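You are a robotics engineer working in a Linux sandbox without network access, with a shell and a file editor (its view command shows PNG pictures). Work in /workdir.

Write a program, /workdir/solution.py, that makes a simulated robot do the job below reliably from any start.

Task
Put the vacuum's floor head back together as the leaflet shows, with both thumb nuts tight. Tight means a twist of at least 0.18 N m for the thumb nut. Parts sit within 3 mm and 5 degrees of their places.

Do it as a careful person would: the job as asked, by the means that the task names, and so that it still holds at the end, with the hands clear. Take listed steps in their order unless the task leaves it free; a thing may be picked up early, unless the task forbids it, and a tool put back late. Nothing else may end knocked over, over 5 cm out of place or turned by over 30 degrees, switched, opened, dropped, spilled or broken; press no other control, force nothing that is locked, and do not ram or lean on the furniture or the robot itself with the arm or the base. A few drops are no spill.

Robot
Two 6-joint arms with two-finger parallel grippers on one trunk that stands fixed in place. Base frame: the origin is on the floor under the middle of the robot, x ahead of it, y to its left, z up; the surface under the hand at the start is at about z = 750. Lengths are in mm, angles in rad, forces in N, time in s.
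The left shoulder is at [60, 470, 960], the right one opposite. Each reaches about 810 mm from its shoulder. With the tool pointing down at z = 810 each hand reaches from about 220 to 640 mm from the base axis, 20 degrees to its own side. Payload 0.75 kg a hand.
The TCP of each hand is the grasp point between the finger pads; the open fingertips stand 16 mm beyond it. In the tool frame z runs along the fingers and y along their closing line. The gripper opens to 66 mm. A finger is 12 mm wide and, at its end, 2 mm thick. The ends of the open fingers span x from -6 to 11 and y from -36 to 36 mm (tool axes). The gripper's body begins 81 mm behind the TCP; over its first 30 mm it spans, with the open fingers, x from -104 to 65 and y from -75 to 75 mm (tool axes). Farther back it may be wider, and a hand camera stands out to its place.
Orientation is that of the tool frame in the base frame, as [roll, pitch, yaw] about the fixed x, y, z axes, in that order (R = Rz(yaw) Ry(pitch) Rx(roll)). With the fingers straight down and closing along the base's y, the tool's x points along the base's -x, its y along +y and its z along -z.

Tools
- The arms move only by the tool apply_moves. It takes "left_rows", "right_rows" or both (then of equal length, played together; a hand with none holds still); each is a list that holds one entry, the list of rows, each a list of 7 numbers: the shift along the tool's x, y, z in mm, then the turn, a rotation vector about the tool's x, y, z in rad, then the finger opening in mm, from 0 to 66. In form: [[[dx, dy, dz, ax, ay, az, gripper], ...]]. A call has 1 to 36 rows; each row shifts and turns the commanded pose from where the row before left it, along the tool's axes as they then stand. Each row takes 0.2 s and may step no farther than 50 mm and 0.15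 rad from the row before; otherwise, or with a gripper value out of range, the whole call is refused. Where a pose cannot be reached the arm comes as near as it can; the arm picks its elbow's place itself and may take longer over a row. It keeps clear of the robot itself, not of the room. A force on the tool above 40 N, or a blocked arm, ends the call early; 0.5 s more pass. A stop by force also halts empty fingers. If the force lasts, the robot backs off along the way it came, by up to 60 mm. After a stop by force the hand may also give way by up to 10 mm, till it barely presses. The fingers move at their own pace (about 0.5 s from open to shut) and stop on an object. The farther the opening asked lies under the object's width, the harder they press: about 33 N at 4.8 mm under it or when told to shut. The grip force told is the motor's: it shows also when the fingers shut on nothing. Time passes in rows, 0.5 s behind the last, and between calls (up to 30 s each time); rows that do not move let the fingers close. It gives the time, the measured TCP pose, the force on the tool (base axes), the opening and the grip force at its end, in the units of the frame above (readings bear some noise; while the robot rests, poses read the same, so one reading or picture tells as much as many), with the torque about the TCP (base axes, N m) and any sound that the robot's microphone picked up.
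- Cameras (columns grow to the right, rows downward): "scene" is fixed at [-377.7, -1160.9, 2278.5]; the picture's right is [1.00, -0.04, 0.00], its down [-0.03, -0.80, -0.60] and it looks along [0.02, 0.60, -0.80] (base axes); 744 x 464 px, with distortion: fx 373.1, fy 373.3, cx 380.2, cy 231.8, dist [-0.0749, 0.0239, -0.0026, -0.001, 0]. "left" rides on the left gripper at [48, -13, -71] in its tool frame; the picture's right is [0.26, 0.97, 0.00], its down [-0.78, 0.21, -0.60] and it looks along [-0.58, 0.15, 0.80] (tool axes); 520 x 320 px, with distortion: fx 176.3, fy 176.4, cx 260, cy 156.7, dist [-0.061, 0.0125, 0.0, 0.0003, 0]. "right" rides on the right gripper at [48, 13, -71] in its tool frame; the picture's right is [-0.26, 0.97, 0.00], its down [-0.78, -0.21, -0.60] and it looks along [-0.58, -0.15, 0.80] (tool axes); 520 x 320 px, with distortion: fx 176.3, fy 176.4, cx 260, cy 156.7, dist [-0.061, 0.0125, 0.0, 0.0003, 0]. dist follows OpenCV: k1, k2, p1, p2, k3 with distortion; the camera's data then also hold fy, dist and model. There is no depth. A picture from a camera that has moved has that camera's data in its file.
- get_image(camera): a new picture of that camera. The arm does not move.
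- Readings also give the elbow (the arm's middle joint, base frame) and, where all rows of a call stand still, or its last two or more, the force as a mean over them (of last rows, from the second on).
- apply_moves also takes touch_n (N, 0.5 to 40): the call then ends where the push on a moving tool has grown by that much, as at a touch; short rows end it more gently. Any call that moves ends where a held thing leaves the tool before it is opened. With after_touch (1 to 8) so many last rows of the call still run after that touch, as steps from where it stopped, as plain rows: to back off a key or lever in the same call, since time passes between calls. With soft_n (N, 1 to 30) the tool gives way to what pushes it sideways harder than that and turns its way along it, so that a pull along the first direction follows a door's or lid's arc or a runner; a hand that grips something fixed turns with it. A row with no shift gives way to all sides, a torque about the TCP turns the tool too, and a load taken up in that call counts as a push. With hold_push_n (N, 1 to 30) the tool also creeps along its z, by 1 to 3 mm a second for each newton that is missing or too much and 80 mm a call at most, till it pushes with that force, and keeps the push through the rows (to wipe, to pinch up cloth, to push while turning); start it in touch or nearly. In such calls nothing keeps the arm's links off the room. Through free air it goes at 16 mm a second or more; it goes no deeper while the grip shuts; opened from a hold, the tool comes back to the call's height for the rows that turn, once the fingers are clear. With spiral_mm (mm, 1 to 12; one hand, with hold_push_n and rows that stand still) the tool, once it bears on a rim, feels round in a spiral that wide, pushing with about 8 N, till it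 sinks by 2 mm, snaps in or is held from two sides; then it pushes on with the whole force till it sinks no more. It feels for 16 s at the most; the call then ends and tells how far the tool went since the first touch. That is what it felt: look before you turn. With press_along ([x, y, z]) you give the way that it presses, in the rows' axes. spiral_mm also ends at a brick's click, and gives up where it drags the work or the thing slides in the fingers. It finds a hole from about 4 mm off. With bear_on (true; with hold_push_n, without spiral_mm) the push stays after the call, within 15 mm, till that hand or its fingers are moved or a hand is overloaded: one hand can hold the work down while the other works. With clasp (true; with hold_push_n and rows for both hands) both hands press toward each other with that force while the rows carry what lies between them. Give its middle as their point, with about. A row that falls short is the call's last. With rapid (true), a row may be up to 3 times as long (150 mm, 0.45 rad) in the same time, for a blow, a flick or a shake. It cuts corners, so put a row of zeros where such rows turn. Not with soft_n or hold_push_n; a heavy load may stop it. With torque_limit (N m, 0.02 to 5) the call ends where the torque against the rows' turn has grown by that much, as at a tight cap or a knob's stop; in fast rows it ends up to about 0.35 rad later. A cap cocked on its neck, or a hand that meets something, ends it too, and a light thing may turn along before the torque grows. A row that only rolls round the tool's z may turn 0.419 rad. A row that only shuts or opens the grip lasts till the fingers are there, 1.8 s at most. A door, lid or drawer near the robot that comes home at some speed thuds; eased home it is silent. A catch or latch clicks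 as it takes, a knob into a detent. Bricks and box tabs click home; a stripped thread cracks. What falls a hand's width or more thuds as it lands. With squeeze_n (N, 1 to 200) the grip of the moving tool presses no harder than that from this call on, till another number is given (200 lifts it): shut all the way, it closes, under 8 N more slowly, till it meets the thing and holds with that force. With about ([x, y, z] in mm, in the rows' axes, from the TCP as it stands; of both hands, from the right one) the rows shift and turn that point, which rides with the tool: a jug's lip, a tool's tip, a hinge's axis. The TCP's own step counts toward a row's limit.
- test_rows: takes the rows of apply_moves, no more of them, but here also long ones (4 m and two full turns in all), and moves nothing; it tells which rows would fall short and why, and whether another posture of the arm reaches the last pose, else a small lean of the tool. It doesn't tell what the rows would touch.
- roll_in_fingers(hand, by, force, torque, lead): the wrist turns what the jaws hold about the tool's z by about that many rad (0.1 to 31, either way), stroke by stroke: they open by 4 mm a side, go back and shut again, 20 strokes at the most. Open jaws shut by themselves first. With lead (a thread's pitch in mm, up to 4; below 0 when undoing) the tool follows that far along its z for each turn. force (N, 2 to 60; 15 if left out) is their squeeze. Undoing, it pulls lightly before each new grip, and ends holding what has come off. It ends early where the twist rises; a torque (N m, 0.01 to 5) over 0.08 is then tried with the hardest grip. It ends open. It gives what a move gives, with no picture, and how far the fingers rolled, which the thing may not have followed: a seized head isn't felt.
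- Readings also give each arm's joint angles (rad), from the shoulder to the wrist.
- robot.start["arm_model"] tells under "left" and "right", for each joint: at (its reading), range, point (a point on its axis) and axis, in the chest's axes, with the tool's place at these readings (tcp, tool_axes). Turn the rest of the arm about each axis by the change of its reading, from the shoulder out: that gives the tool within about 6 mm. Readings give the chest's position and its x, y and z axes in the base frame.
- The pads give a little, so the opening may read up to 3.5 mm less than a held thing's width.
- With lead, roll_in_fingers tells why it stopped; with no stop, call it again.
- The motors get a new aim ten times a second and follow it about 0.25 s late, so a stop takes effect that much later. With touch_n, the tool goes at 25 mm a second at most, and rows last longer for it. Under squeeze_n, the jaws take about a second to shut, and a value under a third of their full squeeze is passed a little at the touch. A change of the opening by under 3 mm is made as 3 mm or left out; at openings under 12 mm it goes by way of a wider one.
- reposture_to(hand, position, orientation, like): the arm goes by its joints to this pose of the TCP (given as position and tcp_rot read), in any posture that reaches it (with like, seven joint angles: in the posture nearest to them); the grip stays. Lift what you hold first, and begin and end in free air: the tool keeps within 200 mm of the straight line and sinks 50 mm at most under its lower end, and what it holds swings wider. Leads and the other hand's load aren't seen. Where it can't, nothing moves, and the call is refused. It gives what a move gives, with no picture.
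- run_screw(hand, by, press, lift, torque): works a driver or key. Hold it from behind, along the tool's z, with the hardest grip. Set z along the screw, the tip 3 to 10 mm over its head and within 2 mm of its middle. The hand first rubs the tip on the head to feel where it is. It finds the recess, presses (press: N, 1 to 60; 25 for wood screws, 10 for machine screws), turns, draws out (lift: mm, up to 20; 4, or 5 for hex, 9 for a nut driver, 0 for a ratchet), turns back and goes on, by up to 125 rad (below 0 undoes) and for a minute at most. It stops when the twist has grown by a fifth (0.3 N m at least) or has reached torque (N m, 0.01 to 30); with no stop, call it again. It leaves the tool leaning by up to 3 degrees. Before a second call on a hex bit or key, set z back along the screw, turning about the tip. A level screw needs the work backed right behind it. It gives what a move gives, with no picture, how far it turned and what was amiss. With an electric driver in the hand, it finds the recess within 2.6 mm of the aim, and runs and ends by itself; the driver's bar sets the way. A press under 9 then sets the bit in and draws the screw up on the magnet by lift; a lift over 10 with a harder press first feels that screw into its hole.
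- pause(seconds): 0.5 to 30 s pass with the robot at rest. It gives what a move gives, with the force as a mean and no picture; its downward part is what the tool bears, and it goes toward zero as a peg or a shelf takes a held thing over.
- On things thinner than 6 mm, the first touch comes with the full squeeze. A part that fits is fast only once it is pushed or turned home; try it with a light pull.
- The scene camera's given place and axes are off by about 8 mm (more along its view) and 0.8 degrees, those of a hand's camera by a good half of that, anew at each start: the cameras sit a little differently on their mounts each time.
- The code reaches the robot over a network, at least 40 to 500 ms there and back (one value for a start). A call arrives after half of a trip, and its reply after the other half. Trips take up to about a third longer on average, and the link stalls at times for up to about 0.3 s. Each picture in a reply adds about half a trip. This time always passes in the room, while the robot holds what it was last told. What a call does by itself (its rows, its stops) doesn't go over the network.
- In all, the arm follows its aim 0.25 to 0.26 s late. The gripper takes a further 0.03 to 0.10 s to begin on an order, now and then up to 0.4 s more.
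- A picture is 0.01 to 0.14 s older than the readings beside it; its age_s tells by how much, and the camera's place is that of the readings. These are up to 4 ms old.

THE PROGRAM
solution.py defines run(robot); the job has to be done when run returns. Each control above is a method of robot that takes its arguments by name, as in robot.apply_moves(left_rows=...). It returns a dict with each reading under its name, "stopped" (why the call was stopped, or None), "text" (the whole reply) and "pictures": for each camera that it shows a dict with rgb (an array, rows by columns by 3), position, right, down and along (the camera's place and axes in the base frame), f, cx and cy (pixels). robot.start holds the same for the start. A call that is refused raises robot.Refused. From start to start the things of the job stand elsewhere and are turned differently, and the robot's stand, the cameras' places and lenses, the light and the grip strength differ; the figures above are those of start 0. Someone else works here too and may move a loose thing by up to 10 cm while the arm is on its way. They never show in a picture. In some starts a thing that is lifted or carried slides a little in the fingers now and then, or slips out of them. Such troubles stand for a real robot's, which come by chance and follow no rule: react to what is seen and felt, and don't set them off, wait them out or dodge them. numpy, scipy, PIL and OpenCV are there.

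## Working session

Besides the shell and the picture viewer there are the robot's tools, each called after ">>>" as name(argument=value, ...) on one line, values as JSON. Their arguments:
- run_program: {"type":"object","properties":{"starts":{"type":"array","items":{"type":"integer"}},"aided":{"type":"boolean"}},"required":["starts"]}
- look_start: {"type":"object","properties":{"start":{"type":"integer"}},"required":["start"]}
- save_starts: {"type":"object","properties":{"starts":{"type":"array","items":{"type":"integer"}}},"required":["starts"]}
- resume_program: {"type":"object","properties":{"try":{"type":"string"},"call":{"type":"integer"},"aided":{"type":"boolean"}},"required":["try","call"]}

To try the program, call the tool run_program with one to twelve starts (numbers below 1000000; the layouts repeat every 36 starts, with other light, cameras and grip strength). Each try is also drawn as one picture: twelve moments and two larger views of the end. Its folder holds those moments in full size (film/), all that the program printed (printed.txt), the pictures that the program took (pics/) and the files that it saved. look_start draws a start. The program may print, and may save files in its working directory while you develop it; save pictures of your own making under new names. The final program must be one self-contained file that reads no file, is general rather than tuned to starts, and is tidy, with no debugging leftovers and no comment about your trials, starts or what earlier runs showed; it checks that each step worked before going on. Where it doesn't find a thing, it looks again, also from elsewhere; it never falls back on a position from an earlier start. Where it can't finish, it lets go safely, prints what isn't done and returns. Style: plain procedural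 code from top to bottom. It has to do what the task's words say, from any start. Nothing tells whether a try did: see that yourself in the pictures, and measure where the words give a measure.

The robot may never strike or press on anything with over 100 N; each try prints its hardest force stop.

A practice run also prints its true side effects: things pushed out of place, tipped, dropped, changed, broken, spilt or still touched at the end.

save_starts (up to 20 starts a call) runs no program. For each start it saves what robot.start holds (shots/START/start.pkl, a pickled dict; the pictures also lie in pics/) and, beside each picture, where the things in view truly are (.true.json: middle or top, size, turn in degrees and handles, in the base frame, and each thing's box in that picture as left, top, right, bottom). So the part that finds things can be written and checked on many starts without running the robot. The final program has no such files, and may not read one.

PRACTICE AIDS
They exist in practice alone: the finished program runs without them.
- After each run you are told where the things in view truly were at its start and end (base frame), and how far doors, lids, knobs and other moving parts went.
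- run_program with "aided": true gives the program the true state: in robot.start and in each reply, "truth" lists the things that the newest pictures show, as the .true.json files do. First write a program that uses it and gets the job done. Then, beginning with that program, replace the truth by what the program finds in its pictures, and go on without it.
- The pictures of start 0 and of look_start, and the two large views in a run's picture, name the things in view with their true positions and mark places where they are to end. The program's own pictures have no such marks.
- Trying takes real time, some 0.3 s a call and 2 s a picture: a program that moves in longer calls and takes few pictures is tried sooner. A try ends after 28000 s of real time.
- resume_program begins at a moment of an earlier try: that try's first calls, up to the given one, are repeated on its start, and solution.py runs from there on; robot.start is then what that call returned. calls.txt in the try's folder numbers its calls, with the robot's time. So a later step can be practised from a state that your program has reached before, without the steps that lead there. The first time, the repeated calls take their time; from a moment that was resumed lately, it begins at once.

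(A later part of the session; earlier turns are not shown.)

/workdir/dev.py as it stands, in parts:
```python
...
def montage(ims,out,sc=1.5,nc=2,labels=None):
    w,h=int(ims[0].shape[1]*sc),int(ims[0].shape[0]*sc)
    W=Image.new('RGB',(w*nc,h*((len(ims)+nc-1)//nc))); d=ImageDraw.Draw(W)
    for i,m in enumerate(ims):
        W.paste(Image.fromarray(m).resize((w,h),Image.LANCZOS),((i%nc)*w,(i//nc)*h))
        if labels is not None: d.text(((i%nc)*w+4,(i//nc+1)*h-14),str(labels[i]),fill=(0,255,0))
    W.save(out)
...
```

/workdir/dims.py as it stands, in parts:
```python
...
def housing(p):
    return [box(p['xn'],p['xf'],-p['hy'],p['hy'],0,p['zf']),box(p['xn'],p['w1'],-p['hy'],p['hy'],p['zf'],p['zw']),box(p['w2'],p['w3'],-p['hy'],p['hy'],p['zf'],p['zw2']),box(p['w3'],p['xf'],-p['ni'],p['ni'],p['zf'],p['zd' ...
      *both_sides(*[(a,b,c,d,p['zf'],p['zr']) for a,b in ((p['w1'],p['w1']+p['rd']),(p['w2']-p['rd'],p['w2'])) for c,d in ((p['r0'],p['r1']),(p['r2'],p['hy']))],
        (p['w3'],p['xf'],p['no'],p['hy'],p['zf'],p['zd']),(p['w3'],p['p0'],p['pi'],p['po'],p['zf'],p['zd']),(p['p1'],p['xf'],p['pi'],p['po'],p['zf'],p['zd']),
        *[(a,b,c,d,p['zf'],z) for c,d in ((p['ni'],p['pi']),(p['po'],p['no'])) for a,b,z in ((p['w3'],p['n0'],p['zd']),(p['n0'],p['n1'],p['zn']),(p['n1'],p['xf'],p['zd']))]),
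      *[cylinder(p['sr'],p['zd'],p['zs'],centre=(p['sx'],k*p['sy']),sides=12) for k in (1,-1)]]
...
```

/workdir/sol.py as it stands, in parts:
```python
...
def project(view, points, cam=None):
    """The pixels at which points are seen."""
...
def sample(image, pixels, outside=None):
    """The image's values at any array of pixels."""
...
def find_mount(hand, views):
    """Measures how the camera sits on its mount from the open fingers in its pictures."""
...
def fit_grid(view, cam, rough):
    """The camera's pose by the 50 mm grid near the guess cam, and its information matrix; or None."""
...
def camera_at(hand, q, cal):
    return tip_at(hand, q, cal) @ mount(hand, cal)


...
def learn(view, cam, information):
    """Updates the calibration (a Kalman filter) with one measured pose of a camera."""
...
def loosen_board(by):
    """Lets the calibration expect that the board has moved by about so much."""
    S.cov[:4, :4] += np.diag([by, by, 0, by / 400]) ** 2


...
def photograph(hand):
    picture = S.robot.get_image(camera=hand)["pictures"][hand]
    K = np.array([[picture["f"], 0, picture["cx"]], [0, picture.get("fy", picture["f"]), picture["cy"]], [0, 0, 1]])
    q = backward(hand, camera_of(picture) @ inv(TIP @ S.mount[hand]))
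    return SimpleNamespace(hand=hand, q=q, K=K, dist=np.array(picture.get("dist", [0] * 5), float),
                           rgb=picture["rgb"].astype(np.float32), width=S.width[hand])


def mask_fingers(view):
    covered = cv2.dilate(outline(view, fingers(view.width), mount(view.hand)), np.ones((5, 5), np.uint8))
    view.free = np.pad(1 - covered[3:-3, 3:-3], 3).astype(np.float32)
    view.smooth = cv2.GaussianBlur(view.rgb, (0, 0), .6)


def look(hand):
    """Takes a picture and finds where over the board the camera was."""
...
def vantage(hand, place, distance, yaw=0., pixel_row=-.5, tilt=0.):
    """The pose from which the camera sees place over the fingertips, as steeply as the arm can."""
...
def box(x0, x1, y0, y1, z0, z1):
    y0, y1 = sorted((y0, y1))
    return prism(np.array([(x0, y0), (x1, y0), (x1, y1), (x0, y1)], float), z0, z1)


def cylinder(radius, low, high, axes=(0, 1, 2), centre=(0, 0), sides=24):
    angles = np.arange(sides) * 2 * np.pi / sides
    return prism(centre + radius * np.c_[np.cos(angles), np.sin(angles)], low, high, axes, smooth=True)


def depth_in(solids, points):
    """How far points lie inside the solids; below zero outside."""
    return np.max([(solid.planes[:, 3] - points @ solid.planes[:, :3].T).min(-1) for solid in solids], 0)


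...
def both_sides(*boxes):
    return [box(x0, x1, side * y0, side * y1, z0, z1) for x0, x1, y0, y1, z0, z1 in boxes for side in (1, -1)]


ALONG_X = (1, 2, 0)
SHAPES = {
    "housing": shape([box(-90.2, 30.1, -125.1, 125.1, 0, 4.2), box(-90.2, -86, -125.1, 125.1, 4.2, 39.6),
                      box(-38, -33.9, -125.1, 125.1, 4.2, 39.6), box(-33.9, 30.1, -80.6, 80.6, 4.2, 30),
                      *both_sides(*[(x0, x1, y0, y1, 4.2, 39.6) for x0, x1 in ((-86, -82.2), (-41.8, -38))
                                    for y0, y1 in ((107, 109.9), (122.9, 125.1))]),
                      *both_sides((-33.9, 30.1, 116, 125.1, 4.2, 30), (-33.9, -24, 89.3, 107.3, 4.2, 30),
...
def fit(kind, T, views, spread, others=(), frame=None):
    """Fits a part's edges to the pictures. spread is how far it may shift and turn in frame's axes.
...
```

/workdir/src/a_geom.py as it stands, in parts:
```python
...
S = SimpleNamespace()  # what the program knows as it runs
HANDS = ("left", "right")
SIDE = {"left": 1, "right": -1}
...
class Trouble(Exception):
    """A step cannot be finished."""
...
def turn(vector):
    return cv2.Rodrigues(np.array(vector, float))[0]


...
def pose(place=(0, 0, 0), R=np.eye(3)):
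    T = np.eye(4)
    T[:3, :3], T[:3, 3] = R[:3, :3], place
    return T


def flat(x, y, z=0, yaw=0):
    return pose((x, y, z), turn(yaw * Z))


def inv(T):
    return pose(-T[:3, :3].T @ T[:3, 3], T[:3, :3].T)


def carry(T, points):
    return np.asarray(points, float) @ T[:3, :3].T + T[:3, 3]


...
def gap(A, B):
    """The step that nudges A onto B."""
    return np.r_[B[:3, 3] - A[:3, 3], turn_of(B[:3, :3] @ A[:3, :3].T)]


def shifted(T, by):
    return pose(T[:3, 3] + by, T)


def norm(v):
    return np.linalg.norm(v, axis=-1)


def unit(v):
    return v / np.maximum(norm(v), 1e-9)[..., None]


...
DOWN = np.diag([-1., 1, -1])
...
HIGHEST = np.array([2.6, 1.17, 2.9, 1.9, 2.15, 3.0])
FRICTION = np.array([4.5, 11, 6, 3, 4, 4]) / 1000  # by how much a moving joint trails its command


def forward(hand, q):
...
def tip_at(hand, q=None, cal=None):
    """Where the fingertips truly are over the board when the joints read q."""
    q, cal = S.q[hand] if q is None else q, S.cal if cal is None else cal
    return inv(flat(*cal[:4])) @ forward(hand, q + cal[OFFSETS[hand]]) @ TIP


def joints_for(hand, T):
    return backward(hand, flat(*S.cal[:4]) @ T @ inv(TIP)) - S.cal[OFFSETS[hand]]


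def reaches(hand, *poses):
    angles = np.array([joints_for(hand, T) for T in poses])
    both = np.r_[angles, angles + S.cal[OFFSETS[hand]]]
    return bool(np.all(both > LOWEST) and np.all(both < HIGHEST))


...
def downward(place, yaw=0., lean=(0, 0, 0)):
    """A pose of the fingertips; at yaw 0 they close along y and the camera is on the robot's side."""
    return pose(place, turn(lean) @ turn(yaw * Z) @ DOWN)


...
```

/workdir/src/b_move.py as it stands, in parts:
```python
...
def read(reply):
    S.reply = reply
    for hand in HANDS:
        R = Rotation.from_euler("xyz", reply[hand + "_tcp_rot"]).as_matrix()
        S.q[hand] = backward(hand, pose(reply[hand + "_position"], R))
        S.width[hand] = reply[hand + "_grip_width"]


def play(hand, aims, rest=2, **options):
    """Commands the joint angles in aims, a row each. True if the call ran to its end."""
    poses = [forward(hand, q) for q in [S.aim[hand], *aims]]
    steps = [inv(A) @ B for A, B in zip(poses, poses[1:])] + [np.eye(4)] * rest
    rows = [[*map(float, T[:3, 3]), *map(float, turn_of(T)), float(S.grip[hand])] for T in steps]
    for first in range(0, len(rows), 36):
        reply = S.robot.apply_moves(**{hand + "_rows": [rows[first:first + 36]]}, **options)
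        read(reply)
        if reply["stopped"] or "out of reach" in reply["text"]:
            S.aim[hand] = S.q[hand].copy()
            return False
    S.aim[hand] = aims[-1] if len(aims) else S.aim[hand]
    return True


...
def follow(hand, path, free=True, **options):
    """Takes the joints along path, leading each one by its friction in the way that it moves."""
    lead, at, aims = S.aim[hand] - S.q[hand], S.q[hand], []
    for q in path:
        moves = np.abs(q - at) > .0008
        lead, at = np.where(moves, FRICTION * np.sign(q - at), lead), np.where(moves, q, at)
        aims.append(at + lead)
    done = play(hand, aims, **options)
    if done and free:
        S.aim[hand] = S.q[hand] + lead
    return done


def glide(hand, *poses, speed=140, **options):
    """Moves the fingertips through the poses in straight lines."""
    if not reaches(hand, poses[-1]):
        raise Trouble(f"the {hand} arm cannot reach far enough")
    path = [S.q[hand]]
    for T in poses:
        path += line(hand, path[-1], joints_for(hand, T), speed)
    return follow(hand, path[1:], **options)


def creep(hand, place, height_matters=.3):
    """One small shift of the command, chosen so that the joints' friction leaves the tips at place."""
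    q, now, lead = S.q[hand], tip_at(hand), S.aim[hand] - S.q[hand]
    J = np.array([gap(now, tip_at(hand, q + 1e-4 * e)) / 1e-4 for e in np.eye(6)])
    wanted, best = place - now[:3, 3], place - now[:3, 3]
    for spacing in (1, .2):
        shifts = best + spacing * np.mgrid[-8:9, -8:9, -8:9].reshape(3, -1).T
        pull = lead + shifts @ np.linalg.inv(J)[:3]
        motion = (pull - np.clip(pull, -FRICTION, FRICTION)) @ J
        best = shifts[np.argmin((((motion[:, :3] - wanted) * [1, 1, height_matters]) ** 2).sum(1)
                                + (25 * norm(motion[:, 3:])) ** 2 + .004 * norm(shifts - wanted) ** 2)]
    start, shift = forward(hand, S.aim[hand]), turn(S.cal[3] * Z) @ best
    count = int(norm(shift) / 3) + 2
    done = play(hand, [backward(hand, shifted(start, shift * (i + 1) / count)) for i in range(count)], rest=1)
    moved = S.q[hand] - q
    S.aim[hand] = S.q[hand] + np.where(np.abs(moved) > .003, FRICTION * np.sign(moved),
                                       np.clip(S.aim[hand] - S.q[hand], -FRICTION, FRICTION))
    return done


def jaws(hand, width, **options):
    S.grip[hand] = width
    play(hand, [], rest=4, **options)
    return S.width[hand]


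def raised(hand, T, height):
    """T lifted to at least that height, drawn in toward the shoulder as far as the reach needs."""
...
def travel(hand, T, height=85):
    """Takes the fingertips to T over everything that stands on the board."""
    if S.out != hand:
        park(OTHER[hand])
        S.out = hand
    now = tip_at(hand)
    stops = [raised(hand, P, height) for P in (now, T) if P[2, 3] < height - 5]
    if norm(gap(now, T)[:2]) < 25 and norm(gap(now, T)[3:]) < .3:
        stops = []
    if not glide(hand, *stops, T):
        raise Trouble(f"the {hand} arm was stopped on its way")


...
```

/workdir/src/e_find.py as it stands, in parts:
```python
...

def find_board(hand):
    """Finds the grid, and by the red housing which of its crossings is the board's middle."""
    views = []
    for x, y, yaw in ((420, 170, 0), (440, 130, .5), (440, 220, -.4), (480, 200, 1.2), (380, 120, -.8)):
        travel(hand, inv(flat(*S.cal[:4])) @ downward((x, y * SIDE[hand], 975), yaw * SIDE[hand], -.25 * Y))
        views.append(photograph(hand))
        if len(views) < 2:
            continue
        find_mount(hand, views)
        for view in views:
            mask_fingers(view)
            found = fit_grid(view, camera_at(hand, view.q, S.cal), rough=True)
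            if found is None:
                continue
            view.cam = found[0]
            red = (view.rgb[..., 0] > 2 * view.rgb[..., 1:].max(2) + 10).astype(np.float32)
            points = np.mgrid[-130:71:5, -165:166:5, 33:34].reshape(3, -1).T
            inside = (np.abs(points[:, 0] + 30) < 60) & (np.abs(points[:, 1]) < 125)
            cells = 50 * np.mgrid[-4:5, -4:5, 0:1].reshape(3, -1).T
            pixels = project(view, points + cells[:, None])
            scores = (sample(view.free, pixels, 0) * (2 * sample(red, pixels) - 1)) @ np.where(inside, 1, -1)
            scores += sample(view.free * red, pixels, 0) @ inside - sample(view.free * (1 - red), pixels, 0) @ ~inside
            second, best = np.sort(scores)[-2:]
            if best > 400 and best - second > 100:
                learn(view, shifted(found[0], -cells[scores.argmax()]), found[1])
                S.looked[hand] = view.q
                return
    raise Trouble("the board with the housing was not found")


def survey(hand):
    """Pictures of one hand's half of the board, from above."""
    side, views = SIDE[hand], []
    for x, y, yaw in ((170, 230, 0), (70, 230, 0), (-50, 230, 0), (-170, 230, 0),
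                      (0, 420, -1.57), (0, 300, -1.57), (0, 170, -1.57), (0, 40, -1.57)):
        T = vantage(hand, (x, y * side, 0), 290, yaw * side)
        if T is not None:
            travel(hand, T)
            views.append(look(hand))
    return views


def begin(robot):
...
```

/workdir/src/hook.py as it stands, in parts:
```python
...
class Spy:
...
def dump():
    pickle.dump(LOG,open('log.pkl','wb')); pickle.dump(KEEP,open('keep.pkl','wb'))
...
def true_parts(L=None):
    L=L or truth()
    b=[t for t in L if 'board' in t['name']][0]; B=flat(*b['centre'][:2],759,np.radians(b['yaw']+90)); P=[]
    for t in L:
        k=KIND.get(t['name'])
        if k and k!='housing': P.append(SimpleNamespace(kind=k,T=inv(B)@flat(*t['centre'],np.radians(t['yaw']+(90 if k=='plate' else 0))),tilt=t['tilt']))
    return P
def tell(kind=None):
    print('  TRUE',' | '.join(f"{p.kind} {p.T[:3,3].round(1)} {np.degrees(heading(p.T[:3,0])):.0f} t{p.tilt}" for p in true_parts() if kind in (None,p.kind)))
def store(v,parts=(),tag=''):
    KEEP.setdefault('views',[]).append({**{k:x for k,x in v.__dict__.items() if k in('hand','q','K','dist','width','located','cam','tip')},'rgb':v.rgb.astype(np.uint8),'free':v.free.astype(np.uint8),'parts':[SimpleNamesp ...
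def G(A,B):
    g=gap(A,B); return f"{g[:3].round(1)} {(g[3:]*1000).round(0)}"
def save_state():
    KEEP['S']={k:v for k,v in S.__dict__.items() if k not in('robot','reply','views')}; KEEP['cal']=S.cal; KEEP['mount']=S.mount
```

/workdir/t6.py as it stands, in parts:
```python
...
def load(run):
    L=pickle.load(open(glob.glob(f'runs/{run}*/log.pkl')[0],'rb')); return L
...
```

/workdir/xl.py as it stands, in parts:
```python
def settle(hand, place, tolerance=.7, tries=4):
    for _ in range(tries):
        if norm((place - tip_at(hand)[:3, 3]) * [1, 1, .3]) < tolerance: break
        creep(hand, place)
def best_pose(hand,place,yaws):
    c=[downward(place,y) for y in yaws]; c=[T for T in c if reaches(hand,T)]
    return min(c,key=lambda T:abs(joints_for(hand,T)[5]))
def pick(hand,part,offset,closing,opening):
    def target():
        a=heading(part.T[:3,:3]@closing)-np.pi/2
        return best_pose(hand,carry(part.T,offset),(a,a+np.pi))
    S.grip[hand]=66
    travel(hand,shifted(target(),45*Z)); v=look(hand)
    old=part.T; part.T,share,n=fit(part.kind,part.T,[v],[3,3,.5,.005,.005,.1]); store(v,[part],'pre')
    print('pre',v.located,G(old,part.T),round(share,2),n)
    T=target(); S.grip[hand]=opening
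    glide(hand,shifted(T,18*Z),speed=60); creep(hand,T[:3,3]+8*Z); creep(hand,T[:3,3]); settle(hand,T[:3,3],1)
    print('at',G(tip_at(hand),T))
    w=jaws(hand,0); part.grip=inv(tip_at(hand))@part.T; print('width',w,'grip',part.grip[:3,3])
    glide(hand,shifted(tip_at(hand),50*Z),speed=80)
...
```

View /workdir/pics/a.png

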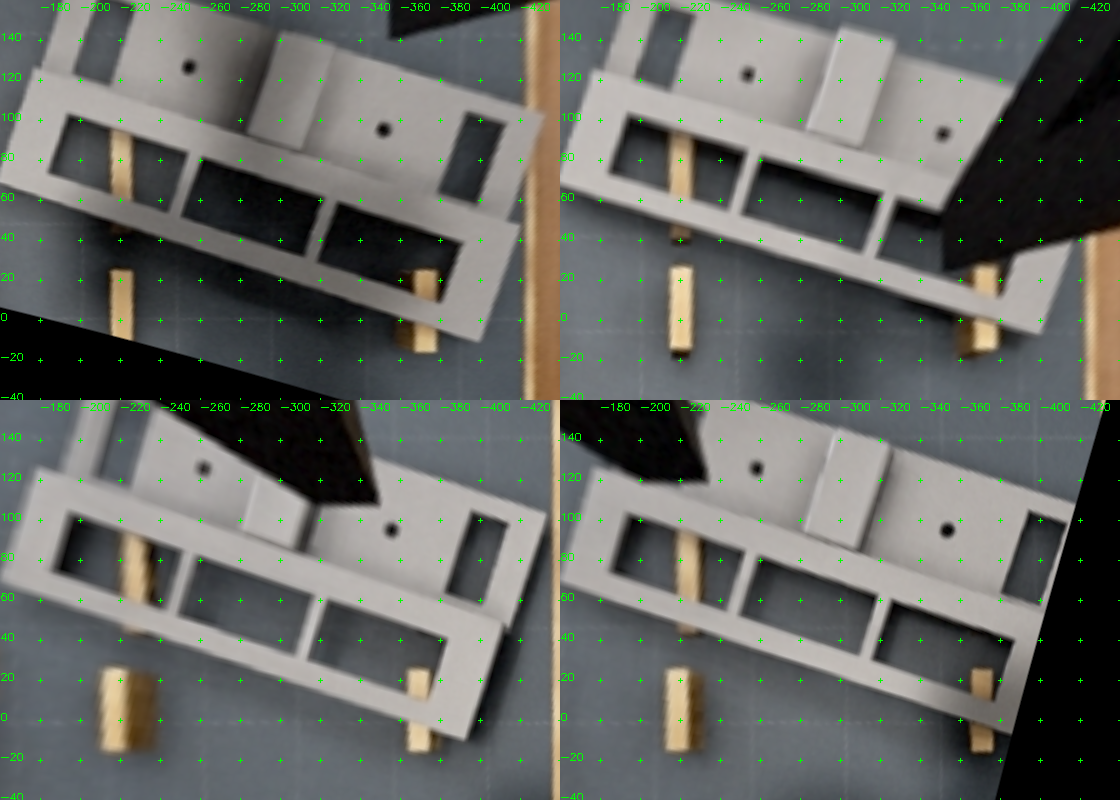

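```bash
cd /workdir && python - <<'E'
import re
s=open('src/b_move.py').read()
s=s.replace('''def jaws(hand, width, **options):''','''def settle(hand, place, tolerance=.7, tries=4):
    for _ in range(tries):
        if norm((place - tip_at(hand)[:3, 3]) * [1, 1, .3]) < tolerance:
            break
        creep(hand, place)


def command(hand, aim, step=.012, rest=2):
    """Shifts the command evenly to the joint angles aim, wherever the arm itself gets."""
    count = int(np.abs(aim - S.aim[hand]).max() / step) + 1
    return play(hand, list(np.linspace(S.aim[hand], aim, count + 1)[1:]), rest)


def relax(hand):
    """Takes the command back to where the arm is, so that it no longer presses."""
    command(hand, S.q[hand].copy())


def jaws(hand, width, **options):''')
s=s.replace('''def creep(hand, place, height_matters=.3):
    """One small shift of the command, chosen so that the joints' friction leaves the tips at place."""
    q, now, lead = S.q[hand], tip_at(hand), S.aim[hand] - S.q[hand]
    J = np.array([gap(now, tip_at(hand, q + 1e-4 * e)) / 1e-4 for e in np.eye(6)])
''','''def slopes(hand, q):
    """How the fingertips shift and turn with each joint."""
    return np.array([gap(tip_at(hand, q), tip_at(hand, q + 1e-4 * e)) / 1e-4 for e in np.eye(6)])


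def creep(hand, place, height_matters=.3):
    """One small shift of the command, chosen so that the joints' friction leaves the tips at place."""
    q, now, lead = S.q[hand], tip_at(hand), S.aim[hand] - S.q[hand]
    J = slopes(hand, q)
''')
s=s.replace('''        if reply["stopped"] or "out of reach" in reply["text"]:
            S.aim[hand] = S.q[hand].copy()
            return False
    S.aim[hand] = aims[-1] if len(aims) else S.aim[hand]
    return True
''','''        if reply["stopped"] or "out of reach" in reply["text"]:
            S.aim[hand] = S.q[hand].copy()
            raise Trouble(f"the {hand} arm was stopped: {reply['stopped'] or 'out of reach'}")
    S.aim[hand] = aims[-1] if len(aims) else S.aim[hand]
''').replace(' True if the call ran to its end.','')
s=s.replace('''    done = play(hand, aims, **options)
    if done and free:
        S.aim[hand] = S.q[hand] + lead
    return done
''','''    play(hand, aims, **options)
    if free:
        S.aim[hand] = S.q[hand] + lead
''').replace("    return follow(hand, path[1:], **options)","    follow(hand, path[1:], **options)")
s=s.replace("    done = play(hand, [backward","    play(hand, [backward").replace("-FRICTION, FRICTION))\n    return done\n","-FRICTION, FRICTION))\n")
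s=s.replace("    return play(hand, list(np","    play(hand, list(np")
s=s.replace('''    if not glide(hand, *stops, T):
        raise Trouble(f"the {hand} arm was stopped on its way")
''','''    glide(hand, *stops, T)
''')
open('src/b_move.py','w').write(s)
s=open('src/a_geom.py').read()
s=s.replace('''trails its command
''','''trails its command
STIFFNESS = np.array([73, 265, 230, 50, 100, 20]) * 1000  # N mm for each rad
''')
s=s.replace('''def norm(v):''','''def backed(T, by):
    """T drawn back along its own z."""
    return shifted(T, -by * T[:3, 2])


def norm(v):''')
open('src/a_geom.py','w').write(s)
s=open('src/e_find.py').read()
s=s.replace('''        find_mount(hand, views)
''','''        if not again:
            find_mount(hand, views)
''').replace("def find_board(hand):","def find_board(hand, again=False):")
open('src/e_find.py','w').write(s)
E
cat > src/g_plan.py <<'E'
# ---------------------------------------------------------------- planning a grip

BOARD = box(-190, 190, -440, 440, -9, 0)
FIXTURES = [*both_sides((-106, -94, 100, 138, 0, 8), (-106, -80, 126, 138, 0, 8),  # the housing's nest
                        (31, 43, 100, 138, 0, 8), (10, 43, 126, 138, 0, 8)),
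            cylinder(19, 30, 94, ALONG_X, (0, 20), sides=12),  # the housing's neck
            *[box(x - 3, x + 3, y - 6, y + 6, 0, 5) for x in (-14, 14) for y in (225, 365)],  # chocks
            *[box(x - 3, x + 3, y - 12, y + 12, 0, 5) for x in (-95, -125) for y in (-210, -290)],
            *[box(x0, x1, y - 5, y + 5, 0, z) for x0, x1, z in ((-15, 25, 19), (45, 105, 9)) for y in (-220, -370)]]
STANDING = {"block": 18, "wheel": 20, "roller": 15.5, "nut": 6, "plate": 7}  # height of the middle at rest


def clearance(points, but=None):
    """How far each point is from the parts and fixtures."""
    room = -depth_in(FIXTURES, points)
    for part in [S.housing, *S.parts]:
        form = SHAPES[part.kind]
        if part is not but and norm(points - part.T[:3, 3]).min() < form.size + 40:
            room = np.minimum(room, -depth_in(form.solids, carry(inv(part.T), points)))
    return room


def gripper(opening):
    """Points on the fingers and on the front of the gripper's body, about the fingertips."""
    back = np.array([0, 3, 6, 10, 14, 19, 24, 30, 37, 45, 55, 66.])[:, None, None]
    x, y = np.linspace(0, 1, 5)[:, None], np.linspace(0, 1, 3)
    finger = np.stack(np.broadcast_arrays(-4.5 - .37 * back + x * (9.5 + .57 * back),
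                                          opening / 2 + .1 * back + y * (2 + .33 * back), -back), -1).reshape(-1, 3)
    body = np.mgrid[-107:63:13, -75:76:15, -97:-96].reshape(3, -1).T
    camera = np.mgrid[28:69:10, -35:36:14, -78:-77].reshape(3, -1).T
    return np.r_[finger, finger * [1, -1, 1], body, camera]


def finger_room(T, opening, part):
    """How much room the gripper has at T, leaving aside the part that it takes."""
    points = carry(T, gripper(opening))
    floor = np.minimum(points[:, 2] + 9, -depth_in([BOARD], points)).min()
    return clearance(points, part).min() if floor > 1.2 else 0


def level(v):
    return unit(np.cross(Z, v) + 1e-6 * X)


def holds(part):
    """Where a part can be gripped: point, closing line, width, depth past the point, and if that suits its seat."""
    middle, (x, y, z) = part.T[:3, 3], part.T[:3, :3].T
    if part.kind == "block":
        return [(middle, x, 12, 8, True), (middle, x, 12, -4, False), (middle, y, 47, 0, False),
                (middle, y, 47, -9, False)]
    if part.kind == "wheel":
        return [(middle, x, 14, -9, True), (middle, level(x), 40, 1, False)]
    if part.kind == "roller":
        return [(middle + along * x, level(x), 30, 1, abs(along) < 20) for along in (0, 15, -15, 35, -35)]
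    if part.kind == "plate":
        return [(carry(part.T, (13, 0, 0)), y, 28, 1.7, True)]
    across = level(z)
    return ([(middle, turn(a * z) @ across, 26, 2.5, True) for a in np.arange(6) * np.pi / 6]
            + [(middle, across, 26, -1, False), (middle, z, 12, -4, False)])


def grasps(part):
    """All ways to take a part that an arm reaches with room for the fingers, the easiest first."""
    found = []
    for rank, (point, closing, width, depth, seats) in enumerate(holds(part)):
        if abs(closing[2]) > .3:
            continue
        for lean in np.arange(-7, 8) * np.pi / 28:
            z = turn(lean * closing) @ unit(closing * closing[2] - Z)
            for y in (closing, -closing):
                T = pose(point + depth * z, np.c_[np.cross(y, z), y, z])
                hands = [hand for hand in HANDS if reaches(hand, T, before(T), shifted(T, 30 * Z))]
                for spare in (18, 10, 6) if hands else ():
                    opening = min(66, width + spare)
                    room = finger_room(T, opening, part)
                    if room > 1.5:
                        cost = 4 * abs(lean) + 3 / min(room, 8) + 6 / spare + rank * (part.kind != "nut") / 2
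                        found += [SimpleNamespace(hand=hand, T=T, opening=opening, width=width, seats=seats,
                                                  cost=cost + .1 * abs(joints_for(hand, T)[5])) for hand in hands]
                        break
    return sorted(found, key=lambda grasp: grasp.cost)


def before(T):
    """The pose from which the fingers go in to T."""
    return backed(T, max(45, (58 - T[2, 3]) / -T[2, 2]))


def grip_of(part, tip):
    """The part's pose about the fingertips; a round part is turned in itself so that it counts as upright."""
    grip = inv(tip) @ part.T
    up = -grip[2, :3]
    if part.kind in ("wheel", "roller"):
        return grip @ pose(R=turn(np.arctan2(-up[1], up[2]) * X))
    if part.kind == "nut" and up[2] < 0:
        return grip @ pose(R=DOWN)
    return grip


def headings(kind):
    """The turns about z that leave a part looking the same."""
    return {"plate": [0], "nut": np.arange(12) * np.pi / 6}.get(kind, [0, np.pi])


def seating(hand, kind, grip, seat):
    """The easiest of a seat's equal poses for a part that is held so, or None if none will do."""
    options = []
    for yaw in headings(kind):
        T = seat.T @ flat(0, 0, 0, yaw)
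        tip = S.housing.T @ T @ inv(grip)
        lean = np.arccos(min(1, -tip[2, 2]))
        if lean < {"nut": .13, "block": .3}.get(kind, .5) and reaches(hand, tip, shifted(tip, 40 * Z)):
            roll = joints_for(hand, tip)[5]
            if abs(roll) < 2.8:
                options.append((abs(roll), yaw, T))
    return min(options)[2] if options else None


def resting_poses(part, grip):
    """Turns in which a held part may be put down, with what each costs; upright is best."""
    poses = [(0, np.eye(3), STANDING[part.kind])]
    if part.kind == "block":
        poses += [(4, turn(a * Y), 6) for a in (np.pi / 2, -np.pi / 2)]
    return [(cost + 2 * (1 + (grip[:3, :3] @ R.T)[2, 2]), R, height) for cost, R, height in poses
            if (grip[:3, :3] @ R.T)[2, 2] < -.65]


def free_place(hand, part, grip, opening, taker):
    """A free place on the mat where a held part can be put down, best within the taker's reach."""
    spots = np.array([(x, y, 0.) for x in (-160, -145, -130, -70, -30, 10, 60, 110) for y in np.arange(-380, 381, 20)])
    room = np.min([clearance(spots + height * Z, part) for height in (3, 15)], 0)
    takes = np.array([reaches(taker, downward(spot), downward(spot + 60 * Z)) for spot in spots])
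    costs = 20 * ~takes + norm(spots - part.T[:3, 3]) / 300 + 60 / np.clip(room, 1, 45) + (spots[:, 0] < -150) / 4
    poses, form = resting_poses(part, grip), SHAPES[part.kind]
    options = sorted((costs[i] + cost, i, k) for i in np.flatnonzero(room > 20) for k, (cost, _, _) in enumerate(poses))
    for cost, i, k in options[:80]:
        places = [flat(*spots[i, :2], poses[k][2], yaw) @ pose(R=poses[k][1]) for yaw in np.arange(8) * np.pi / 4]
        places = [T for T in places if reaches(hand, T @ inv(grip), before(T @ inv(grip)))]
        for T in sorted(places, key=lambda T: abs(joints_for(hand, T @ inv(grip))[5])):
            points = carry(T, form.points[::5])
            if (clearance(points, part).min() > 6 and np.all(np.abs(points[:, :2]) < [182, 432])
                    and finger_room(T @ inv(grip), opening, part) > 5):
                return cost, T
    return None


def plan(part, seat):
    """A grasp that takes the part straight to its seat; failing that, one that takes it to a better place."""
    options = grasps(part)
    for grasp in options if seat else ():
        if grasp.seats and grasp.hand in seat.hands:
            if seating(grasp.hand, part.kind, grip_of(part, grasp.T), seat) is not None:
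                grasp.direct = True
                return grasp
    best = None
    for grasp in options:
        if best is not None and grasp.cost > best.total - 1.3:
            break
        taker = seat.hands[0] if seat else grasp.hand
        found = free_place(grasp.hand, part, grip_of(part, grasp.T), grasp.opening, taker)
        if found and (best is None or grasp.cost + found[0] < best.total):
            best, grasp.total, grasp.direct, grasp.taker = grasp, grasp.cost + found[0], False, taker
    if best is None:
        raise Trouble(f"there is no way to take the {part.kind}")
    return best


E
cat > src/h_hand.py <<'E'
# ---------------------------------------------------------------- taking and putting down

def others(part):
    return [other for other in [S.housing, *S.parts]
            if other is not part and norm(other.T[:3, 3] - part.T[:3, 3]) < 300]


def refit(part, views, spread):
    """Measures a part anew; True if the pictures show it about where it was thought to be."""
    T, share, count = fit(part.kind, part.T, views, spread, others(part))
    note("refit", part, T, share, count, views)
    if share > .45 and count > 15:
        part.T = T
    return share > .45 and count > 15


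def measure_held(hand, part):
    """Measures how the part sits between the fingers, and gives the picture."""
    view = look(hand)
    part.T = view.tip @ part.grip
    T, share, count = fit(part.kind, part.T, [view], [1.5, .5, 1.5, .02, .1, .02], others(part), view.tip)
    note("held", part, T, share, count, [view])
    if share > .4 and count > 15:
        part.T = T
        part.grip = grip_of(part, view.tip)
    return view


def take(part, seat):
    """Picks a part up, and gives the grasp."""
    grasp = plan(part, seat)
    for _ in range(3):
        S.grip[grasp.hand] = 66
        travel(grasp.hand, before(grasp.T))
        view = look(grasp.hand)
        if not refit(part, [view], [3, 3, .7, .01, .01, .1]):
            raise Trouble(f"the {part.kind} is not where it was")
        grasp = plan(part, seat)
        miss = gap(view.tip, before(grasp.T))
        if grasp.hand == view.hand and norm(miss[:3]) < 15 and norm(miss[3:]) < .25:
            break
    else:
        raise Trouble(f"no grip on the {part.kind} was settled")
    hand, T = grasp.hand, grasp.T
    S.grip[hand] = grasp.opening
    glide(hand, before(T), backed(T, 22), speed=60)
    for back in (14, 7):
        creep(hand, backed(T, back)[:3, 3])
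    creep(hand, T[:3, 3], 1)
    settle(hand, T[:3, 3], 1)
    width = jaws(hand, 0)
    say("took", part.kind, hand, grasp.direct, G(tip_at(hand), T), "width", width)
    if not -5 < width - grasp.width < 3:
        raise Trouble(f"the fingers missed the {part.kind}")
    part.grip = grip_of(part, tip_at(hand))
    part.grip[1, 3] *= part.kind == "plate"
    S.held = part
    glide(hand, raised(hand, shifted(tip_at(hand), 25 * Z), 0), raised(hand, tip_at(hand), 75), speed=80)
    measure_held(hand, part)
    return grasp


def bring(hand, part, T, height):
    """Moves a held part to that height over the pose T, setting it straight first if need be."""
    tip = shifted(T, height * Z) @ inv(part.grip)
    if norm(gap(tip_at(hand), tip)[3:]) > .015:
        glide(hand, shifted(tip, 4 * Z), speed=40)
    settle(hand, tip[:3, 3])


def lower(hand, part, T, *heights):
    for height in heights:
        creep(hand, (shifted(T, height * Z) @ inv(part.grip))[:3, 3])
    part.T = tip_at(hand) @ part.grip


def let_go(hand, spare=8):
    """Opens the fingers a little and draws them back."""
    relax(hand)
    jaws(hand, min(66, S.width[hand] + 2 + spare))
    S.held = None
    glide(hand, raised(hand, before(tip_at(hand)), 0), speed=50)


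def put_down(hand, part, opening, taker):
    found = free_place(hand, part, part.grip, opening, taker)
    if found is None:
        raise Trouble(f"there is no free place for the {part.kind}")
    T = found[1]
    travel(hand, shifted(T, 30 * Z) @ inv(part.grip))
    measure_held(hand, part)
    bring(hand, part, T, 10)
    lower(hand, part, T, 4, -1)
    let_go(hand)
    part.T = T


# ---------------------------------------------------------------- the steps of the leaflet

def hover(hand, part, place, height):
    """Holds the part over a pose in the housing and measures both."""
    travel(hand, shifted(S.housing.T @ place, height * Z) @ inv(part.grip))
    view = measure_held(hand, part)
    S.housing.T = flat(-1.5, 0)
    if not refit(S.housing, [view], [2.5, 1.5, 0, 0, 0, .01]):
        raise Trouble("the housing is not in its nest")


def insert_block(hand, part, place):
    """Dips one lower corner of the block into the slot, draws it into the slot's corner and stands it up."""
    side = SIDE[hand]
    corner, vertex = np.array([-38, 109.9 * side, 40]), np.array([23.5, -6 * side, -18])

    def at(x, y, z, tilt=1., rock=1., twist=.025):
        R = turn(-twist * side * Z) @ turn(.18 * tilt * side * X) @ turn(.09 * rock * Y)
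        return pose(corner + [x, -y * side, z] - R @ vertex, R @ place[:3, :3])

    def tip(*where):
        return S.housing.T @ at(*where) @ inv(part.grip)

    for _ in range(3):
        hover(hand, part, at(-2, -3.5, 0), 10)
        bring(hand, part, S.housing.T @ at(-2, -3.5, 0), 3)
        creep(hand, tip(-2, -3.5, -2.5)[:3, 3])
        glide(hand, tip(1, 2, -4), tip(1.5, 2, -6, .8, 0), tip(1.5, 2, -7, .6, 0, -.03), tip(1.5, 2, -7.5, .3, 0, .03),
              tip(1, 1.5, -8, 0, 0, -.025), tip(1, 1, -9, 0, 0, 0), speed=15, free=False)
        measure_held(hand, part)
        say("block z", part.T[2, 3])
        if part.T[2, 3] < 52:
            glide(hand, tip(-.5, -.5, -38, 0, 0, 0), speed=40, free=False)
            return let_go(hand)
        relax(hand)
        glide(hand, shifted(tip_at(hand), 15 * Z), speed=40)
    raise Trouble("the block does not enter its slot")


def insert_roller(hand, part, place):
    hover(hand, part, place, 38)
    T = S.housing.T @ place
    bring(hand, part, T, 28)
    lower(hand, part, T, 20, 14, 9)
    say("roller", G(part.T, T))
    let_go(hand, 2)


def insert_wheel(hand, part, place):
    hover(hand, part, place, 36)
    T = S.housing.T @ place
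    bring(hand, part, T, 28)
    lower(hand, part, T, 20, 10, 4, 0)
    say("wheel", G(part.T, T))
    let_go(hand)


def insert_plate(hand, part, place):
    hover(hand, part, place, 28)
    T = S.housing.T @ place
    bring(hand, part, T, 18)
    lower(hand, part, T, 10, 4, -1)
    say("plate", G(part.T, T))
    let_go(hand)


E
cat > src/i_board.py <<'E'
# ---------------------------------------------------------------- sliding the board

def shove(hand, way, down):
    """Moves the fingertips by way against the board's friction, bearing down with down N."""
    start, push, gone = tip_at(hand), 6., 0
    for _ in range(40):
        if gone > norm(way) - 8:
            break
        q = joints_for(hand, shifted(start, unit(way) * gone))
        command(hand, q + slopes(hand, q)[:, :3] @ (push * unit(way) - down * Z) / STIFFNESS, step=.02)
        before, gone = gone, gap(start, tip_at(hand))[:3] @ unit(way)
        say("shove", push, G(start, tip_at(hand)), np.round(S.reply[hand + "_mean force"]))
        push = min(push + 2, 32) if gone - before < 6 else push - 1
    relax(hand)
    moved = gap(start, tip_at(hand))[:3]
    S.cal[:2] += (turn(S.cal[3] * Z) @ moved)[:2]


def haul_board(goal):
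    """Draws the board to where both arms reach the whole housing, by the housing's near wall."""
    way = turn(-S.cal[3] * Z) @ np.r_[goal - S.cal[:2], 0]
    options = []
    for hand in HANDS:
        for y in np.arange(-90, 91, 10):
            for lean in (0, .1, .2, .3):
                for yaw in (np.pi / 2, -np.pi / 2):
                    T = downward(carry(S.housing.T, (-88, y, 10)), yaw, -lean * SIDE[hand] * X)
                    if reaches(hand, T, before(T), shifted(T, way)) and finger_room(T, 24, S.housing) > 4:
                        twist = abs(np.cross(T[:3, 3], way)[2]) / 320 ** 2
                        options.append((10 * twist + lean + .05 * abs(joints_for(hand, T)[5]), len(options), hand, T))
    if not options:
        raise Trouble("the housing is out of reach")
    _, _, hand, T = min(options)
    say("haul", hand, way, T[:3, 3], T[:3, 2])
    S.grip[hand] = 24
    travel(hand, before(T))
    look(hand)
    glide(hand, before(T), backed(T, 12), speed=50)
    settle(hand, T[:3, 3], 1.5)
    if not 1 < jaws(hand, 0) < 10:
        raise Trouble("the fingers missed the housing's wall")
    shove(hand, way, 5)
    jaws(hand, 20)
    glide(hand, raised(hand, backed(tip_at(hand), 50), 0), speed=50)
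    loosen_board(30)
    S.grip[hand] = 66
    find_board(hand, again=True)


E
cat >> src/hook.py <<'E'
def say(*a): print(f'[{S.robot.n}]',*[np.round(x,1) if isinstance(x,(float,np.floating)) else x for x in a])
def note(tag,part,T,share,count,views):
    if LOUD: say('  ',tag,part.kind,G(part.T,T),f'{share:.2f} {count}')
    for v in views: store(v,[SimpleNamespace(kind=part.kind,T=T)],f'{S.robot.n} {tag} {part.kind} {share:.2f}')
LOUD=True
def checkpoint(name):
    pickle.dump({'n':S.robot.n,'S':{k:v for k,v in S.__dict__.items() if k not in('robot','reply','views')}},open(f'cp_{name}.pkl','wb')); print('CHECKPOINT',name,S.robot.n)
def restore(robot,run,name):
    import glob
    c=pickle.load(open(glob.glob(f'/workdir/runs/{run}*/cp_{name}.pkl')[0],'rb')); S.__dict__.update(c['S']); S.robot=Spy(robot); S.robot.n=c['n']; S.reply=robot.start
E
cat > x6.py <<'E'
def seats():
    L=[]
    for kind,x,y,z,yaw in (('block',-62,116.4,22,np.pi/2),('roller',-62,0,24.2,np.pi/2),('wheel',-2,98.3,25.5,np.pi/2),('plate',-30,0,37,0),('nut',-2,52.3,40,0)):
        L+=[SimpleNamespace(kind=kind,T=flat(x,y*SIDE[h],z,yaw),hands=[h]) for h in HANDS] if y else [SimpleNamespace(kind=kind,T=flat(x,y,z,yaw),hands=list(HANDS))]
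    return L
def install(seat):
    for _ in range(3):
        part=max([p for p in S.parts if p.kind==seat.kind and not p.done],key=lambda p:p.T[1,3]*SIDE[seat.hands[0]])
        g=take(part,seat)
        if g.direct:
            place=seating(g.hand,part.kind,part.grip,seat)
            globals()['insert_'+part.kind](g.hand,part,place); part.T=S.housing.T@place; part.done=True
            S.grip[g.hand]=66; travel(g.hand,shifted(tip_at(g.hand),10*Z)); v=look(g.hand); refit(part,[v],[1.5,1.5,2,.03,.03,.03]); tell(part.kind); return
        put_down(g.hand,part,g.opening,g.taker)
def run(robot):
    begin(Spy(robot))
    try:
        S.parts=true_parts(); S.housing=SimpleNamespace(kind='housing',T=flat(-1.5,0)); S.held=None
        for p in S.parts: p.done=False
        for h in HANDS:
            find_board(h)
            for x,y,yaw in ((0,300,-1.57),(0,100,-1.57),(-120,230,0)): travel(h,vantage(h,(x,y*SIDE[h],0),250,yaw*SIDE[h])); look(h)
        checkpoint('found')
        haul_board(np.array([445.,0])); say(S.cal[:4]*[1,1,1,100]); checkpoint('hauled')
        for i,seat in enumerate(seats()[:6]):
            install(seat); checkpoint(f's{i}')
    except Exception: traceback.print_exc(file=__import__('sys').stdout)
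    save_state(); dump()
E
./mk x6.py
```

```text
(no output)
```

>>> run_program(starts=[0], aided=true)

```text
start 0: the program ran to its end; ended at 124 s after 50 calls; force stops 0; side effects: none; picture: runs/022_start0/film.png
truly, at the start (base frame, mm): bearing block middle [371.0, 345.0, 777.0], turned 52.0 degrees; small wheel middle [303.0, -333.0, 779.0], turned -46.0 degrees; bearing block middle [304.0, 74.0, 777.0], turned 138.0 degrees; small wheel middle [625.0, -118.0, 779.0], turned 130.0 degrees; brush roller middle [575.0, 250.0, 775.0], turned -178.0 degrees; sole plate middle [530.0, -295.0, 774.0], turned -90.0 degrees; thumb nut middle [343.0, -408.0, 765.0], turned -4.0 degrees; thumb nut middle [422.0, -162.0, 765.0], turned 165.0 degrees; floor head housing middle [484.0, 0.0, 781.0], turned -90.0 degrees; vacuum repair board middle [485.0, 0.0, 764.0], turned -90.0 degrees
truly, at the end (base frame, mm): bearing block middle [351.0, 360.0, 777.0], turned 49.0 degrees; small wheel middle [254.0, -316.0, 779.0], turned -49.0 degrees; bearing block middle [273.0, 92.0, 777.0], turned 135.0 degrees; small wheel middle [584.0, -114.0, 779.0], turned 128.0 degrees; brush roller middle [551.0, 257.0, 775.0], turned 179.0 degrees; sole plate middle [484.0, -286.0, 774.0], turned -92.0 degrees; thumb nut middle [293.0, -391.0, 765.0], turned -6.0 degrees; thumb nut middle [381.0, -148.0, 765.0], turned 163.0 degrees; floor head housing middle [447.0, 11.0, 781.0], turned -91.0 degrees; vacuum repair board middle [450.0, 11.0, 764.0], turned -92.0 degrees; floor head leaflet middle [798.0, -95.0, 883.0], turned -86.0 degrees
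CHECKPOINT found 25
[25] haul right [-33.45   0.69   0.  ] [-89.5   0.   10. ] [ 0.  0. -1.]
[31] shove 6.0 [-4.4  0.9 -0.1] [-7.  7.  2.] [ 1. -7.  5.]
[32] shove 8.0 [-4.4  1.2 -0. ] [-2.  4.  0.] [16. 12.  5.]
[33] shove 10.0 [-4.5  1.3 -0. ] [-2.  4.  0.] [13.  4.  4.]
[34] shove 12.0 [-4.6  1.4 -0.1] [ 2.  2. -0.] [22. 14.  4.]
[35] shove 14.0 [-4.8  1.6 -0. ] [ 4.  2. -0.] [23. 14.  5.]
[36] shove 16.0 [-6.7  1.6 -0.1] [-0.  7.  0.] [21.  7.  5.]
[37] shove 18.0 [-35.7  14.   -0.3] [-1. 32. 19.] [19.  7.  7.]
Traceback (most recent call last):
  File "solution.py", line 1229, in run
    haul_board(np.array([445.,0])); say(S.cal[:4]*[1,1,1,100]); checkpoint('hauled')
    ~~~~~~~~~~^^^^^^^^^^^^^^^^^^^^
  File "solution.py", line 1156, in haul_board
    find_board(hand, again=True)
    ~~~~~~~~~~^^^^^^^^^^^^^^^^^^
  File "solution.py", line 755, in find_board
    raise Trouble("the board with the housing was not found")
<run_path>.Trouble: the board with the housing was not found
```

```bash
cd /workdir && ls runs/022_start0/pics | tail -8; python - <<'E'
from dev import *
import glob,cv2
f=sorted(glob.glob('/workdir/runs/022_start0/pics/*.png'))[-6:]
montage([cv2.imread(x)[...,::-1] for x in f],'pics/a.png',1,3)
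E
```

```text
058_right.json
058_right.png
061_right.json
061_right.png
064_right.json
064_right.png
067_right.json
067_right.png
```

View /workdir/pics/a.png

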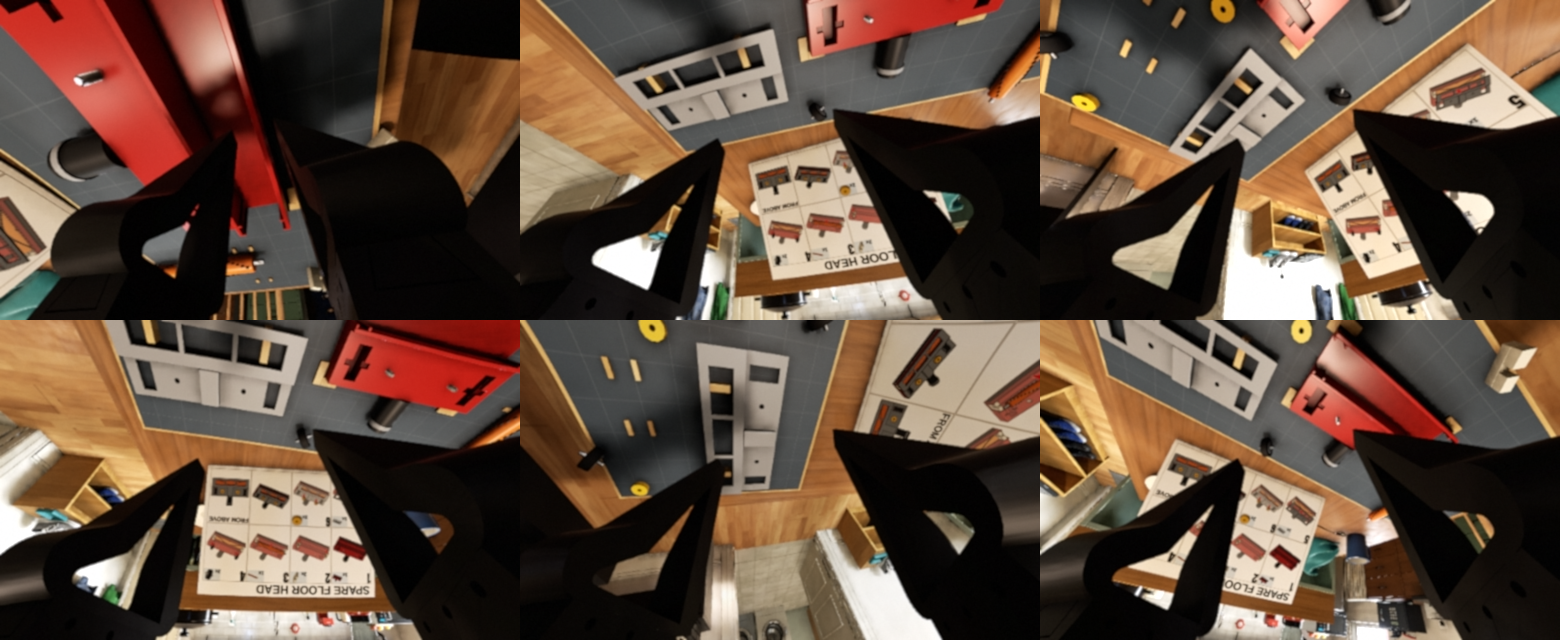

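```bash
cd /workdir && cat > rp.py <<'E'
import pickle,glob,sys,os,importlib
class Fake:
    class Refused(Exception): pass
    def __init__(s,run,upto=None):
        s.L=pickle.load(open(glob.glob(f'/workdir/runs/{run}*/log.pkl')[0],'rb')); s.start=s.L[0][2]; s.i=0; s.upto=upto
    def __getattr__(s,name):
        def f(**kw):
            s.i+=1
            if s.i>=len(s.L) or s.i==s.upto: raise KeyboardInterrupt('end of log')
            n,k,out=s.L[s.i]
            if n!=name: raise KeyboardInterrupt(f'diverged at {s.i}: {name} vs {n}')
            return out
        return f
def replay(run,upto=None):
    import solution
    solution.dump=lambda:None; solution.checkpoint=lambda n:None
    try: solution.run(Fake(run,upto))
    except KeyboardInterrupt as e: print(e)
    return solution
if __name__=='__main__': replay(sys.argv[1])
E
sed -i 's/^            second, best = np.sort(scores)\[-2:\]/&\n            say("board",best,second,cells[scores.argmax()])/' src/e_find.py; ./mk x6.py; python rp.py 022 2>&1 | cut -c1-150 | grep -v shove
```

```text
[6] board 1148.8 834.1 [-50   0   0]
[18] board 1354.8 1132.3 [0 0 0]
[25] haul right [-33.45   0.69   0.  ] [-89.5   0.   10. ] [ 0.  0. -1.]
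[44] board 411.5 409.0 [0 0 0]
[44] board 0.0 0.0 [-200 -150    0]
[46] board 411.5 409.0 [0 0 0]
[46] board 0.0 0.0 [-200 -150    0]
[46] board 1124.5 1102.8 [  0 -50   0]
[48] board 411.5 409.0 [0 0 0]
[48] board 0.0 0.0 [-200 -150    0]
[48] board 1124.5 1102.8 [  0 -50   0]
[48] board 0.0 0.0 [-200  -50    0]
[50] board 411.5 409.0 [0 0 0]
[50] board 0.0 0.0 [-200 -150    0]
[50] board 1124.5 1102.8 [  0 -50   0]
[50] board 0.0 0.0 [-200  -50    0]
[50] board 761.2 674.5 [0 0 0]
Traceback (most recent call last):
  File "/workdir/solution.py", line 1230, in run
    haul_board(np.array([445.,0])); say(S.cal[:4]*[1,1,1,100]); checkpoint('hauled')
    ~~~~~~~~~~^^^^^^^^^^^^^^^^^^^^
  File "/workdir/solution.py", line 1157, in haul_board
    find_board(hand, again=True)
    ~~~~~~~~~~^^^^^^^^^^^^^^^^^^
  File "/workdir/solution.py", line 756, in find_board
    raise Trouble("the board with the housing was not found")
solution.Trouble: the board with the housing was not found
```

```bash
cd /workdir && python - <<'E'
s=open('src/e_find.py').read()
a=s.index('def find_board'); b=s.index('def survey')
s=s[:a]+'''def likely_middles(view):
    """The grid's crossings at which the board's middle would best explain the red in a picture."""
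    red = (view.rgb[..., 0] > 2 * view.rgb[..., 1:].max(2) + 10).astype(np.float32)
    points = np.mgrid[-130:71:5, -165:166:5, 33:34].reshape(3, -1).T
    inside = (np.abs(points[:, 0] + 30) < 60) & (np.abs(points[:, 1]) < 125)
    cells = 50 * np.mgrid[-4:5, -4:5, 0:1].reshape(3, -1).T
    pixels = project(view, points + cells[:, None])
    scores = sample(view.free * (3 * red - 1), pixels, 0) @ inside - sample(view.free * red, pixels, 0) @ ~inside
    return [cells[i] for i in np.argsort(-scores)[:5] if scores[i] > 50]


def find_board(hand, first_time=True):
    """Finds the grid, and by the red housing which of its crossings is the board's middle."""
    views, middle, side = [], np.zeros(3), SIDE[hand]
    S.grip[hand] = 66
    for y, yaw in ((100, 0), (170, -1.57), (110, -1.57), (140, -.8), (60, .4), (230, -1.57), (60, -1.2)):
        T = vantage(hand, middle + (-40, y * side, 0), 270, yaw * side)
        if T is None:
            continue
        travel(hand, T)
        views.append(photograph(hand))
        if first_time:
            find_mount(hand, views)
        view = views[-1]
        mask_fingers(view)
        found = fit_grid(view, camera_at(hand, view.q, S.cal), rough=True)
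        if found is None:
            continue
        view.cam = found[0]
        cells = likely_middles(view)
        fits = [fit("housing", flat(*cell[:2]), [view], [2.5, 1.5, .5, 0, 0, .01])[1:] for cell in cells]
        shares = [share * min(1, count / 250) for share, count in fits] + [0, 0]
        say("board", hand, cells[:3], fits)
        best, second = np.argsort(shares)[:-3:-1]
        if shares[best] > .5 and shares[best] > shares[second] + .08 and (len(views) > 1 or not first_time):
            learn(view, shifted(view.cam, -cells[best]), found[1])
            S.looked[hand] = view.q
            return
        middle = cells[0] if cells else middle
    raise Trouble("the board with the housing was not found")


'''+s[b:]
open('src/e_find.py','w').write(s)
s=open('src/i_board.py').read()
s=s.replace('''    S.grip[hand] = 66
    find_board(hand, again=True)''','''    find_board(hand, first_time=False)''')
a=s.index('    start, push, gone'); b=s.index('    relax(hand)')
s=s[:a]+'''    start, ahead, gone = tip_at(hand), 0, 0
    while gone < norm(way) - 10 and ahead < gone + 90:
        target = min(ahead, norm(way))
        q = joints_for(hand, shifted(start, unit(way) * target))
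        force = (10 + (ahead - target) / 4) * unit(way) - down * Z
        command(hand, q + slopes(hand, q)[:, :3] @ force / STIFFNESS, step=.02)
        ahead, gone = ahead + 8, gap(start, tip_at(hand))[:3] @ unit(way)
        say("shove", ahead, G(start, tip_at(hand)), np.round(S.reply[hand + "_mean force"]))
'''+s[b:]
open('src/i_board.py','w').write(s)
s=open('src/hook.py').read()
s=s.replace("def say(*a): print(f'[{S.robot.n}]',*[np.round(x,1) if isinstance(x,(float,np.floating)) else x for x in a])",
'''def short(x):
    if isinstance(x,(float,np.floating)): return f'{x:.2f}' if abs(x)<3 else f'{x:.1f}'
    if isinstance(x,(list,tuple)): return '('+' '.join(map(short,x))+')'
    return str(x)
def say(*a): print(f'[{S.robot.n}]',*map(short,a))''')
open('src/hook.py','w').write(s)
E
./mk x6.py
```

```text
(no output)
```

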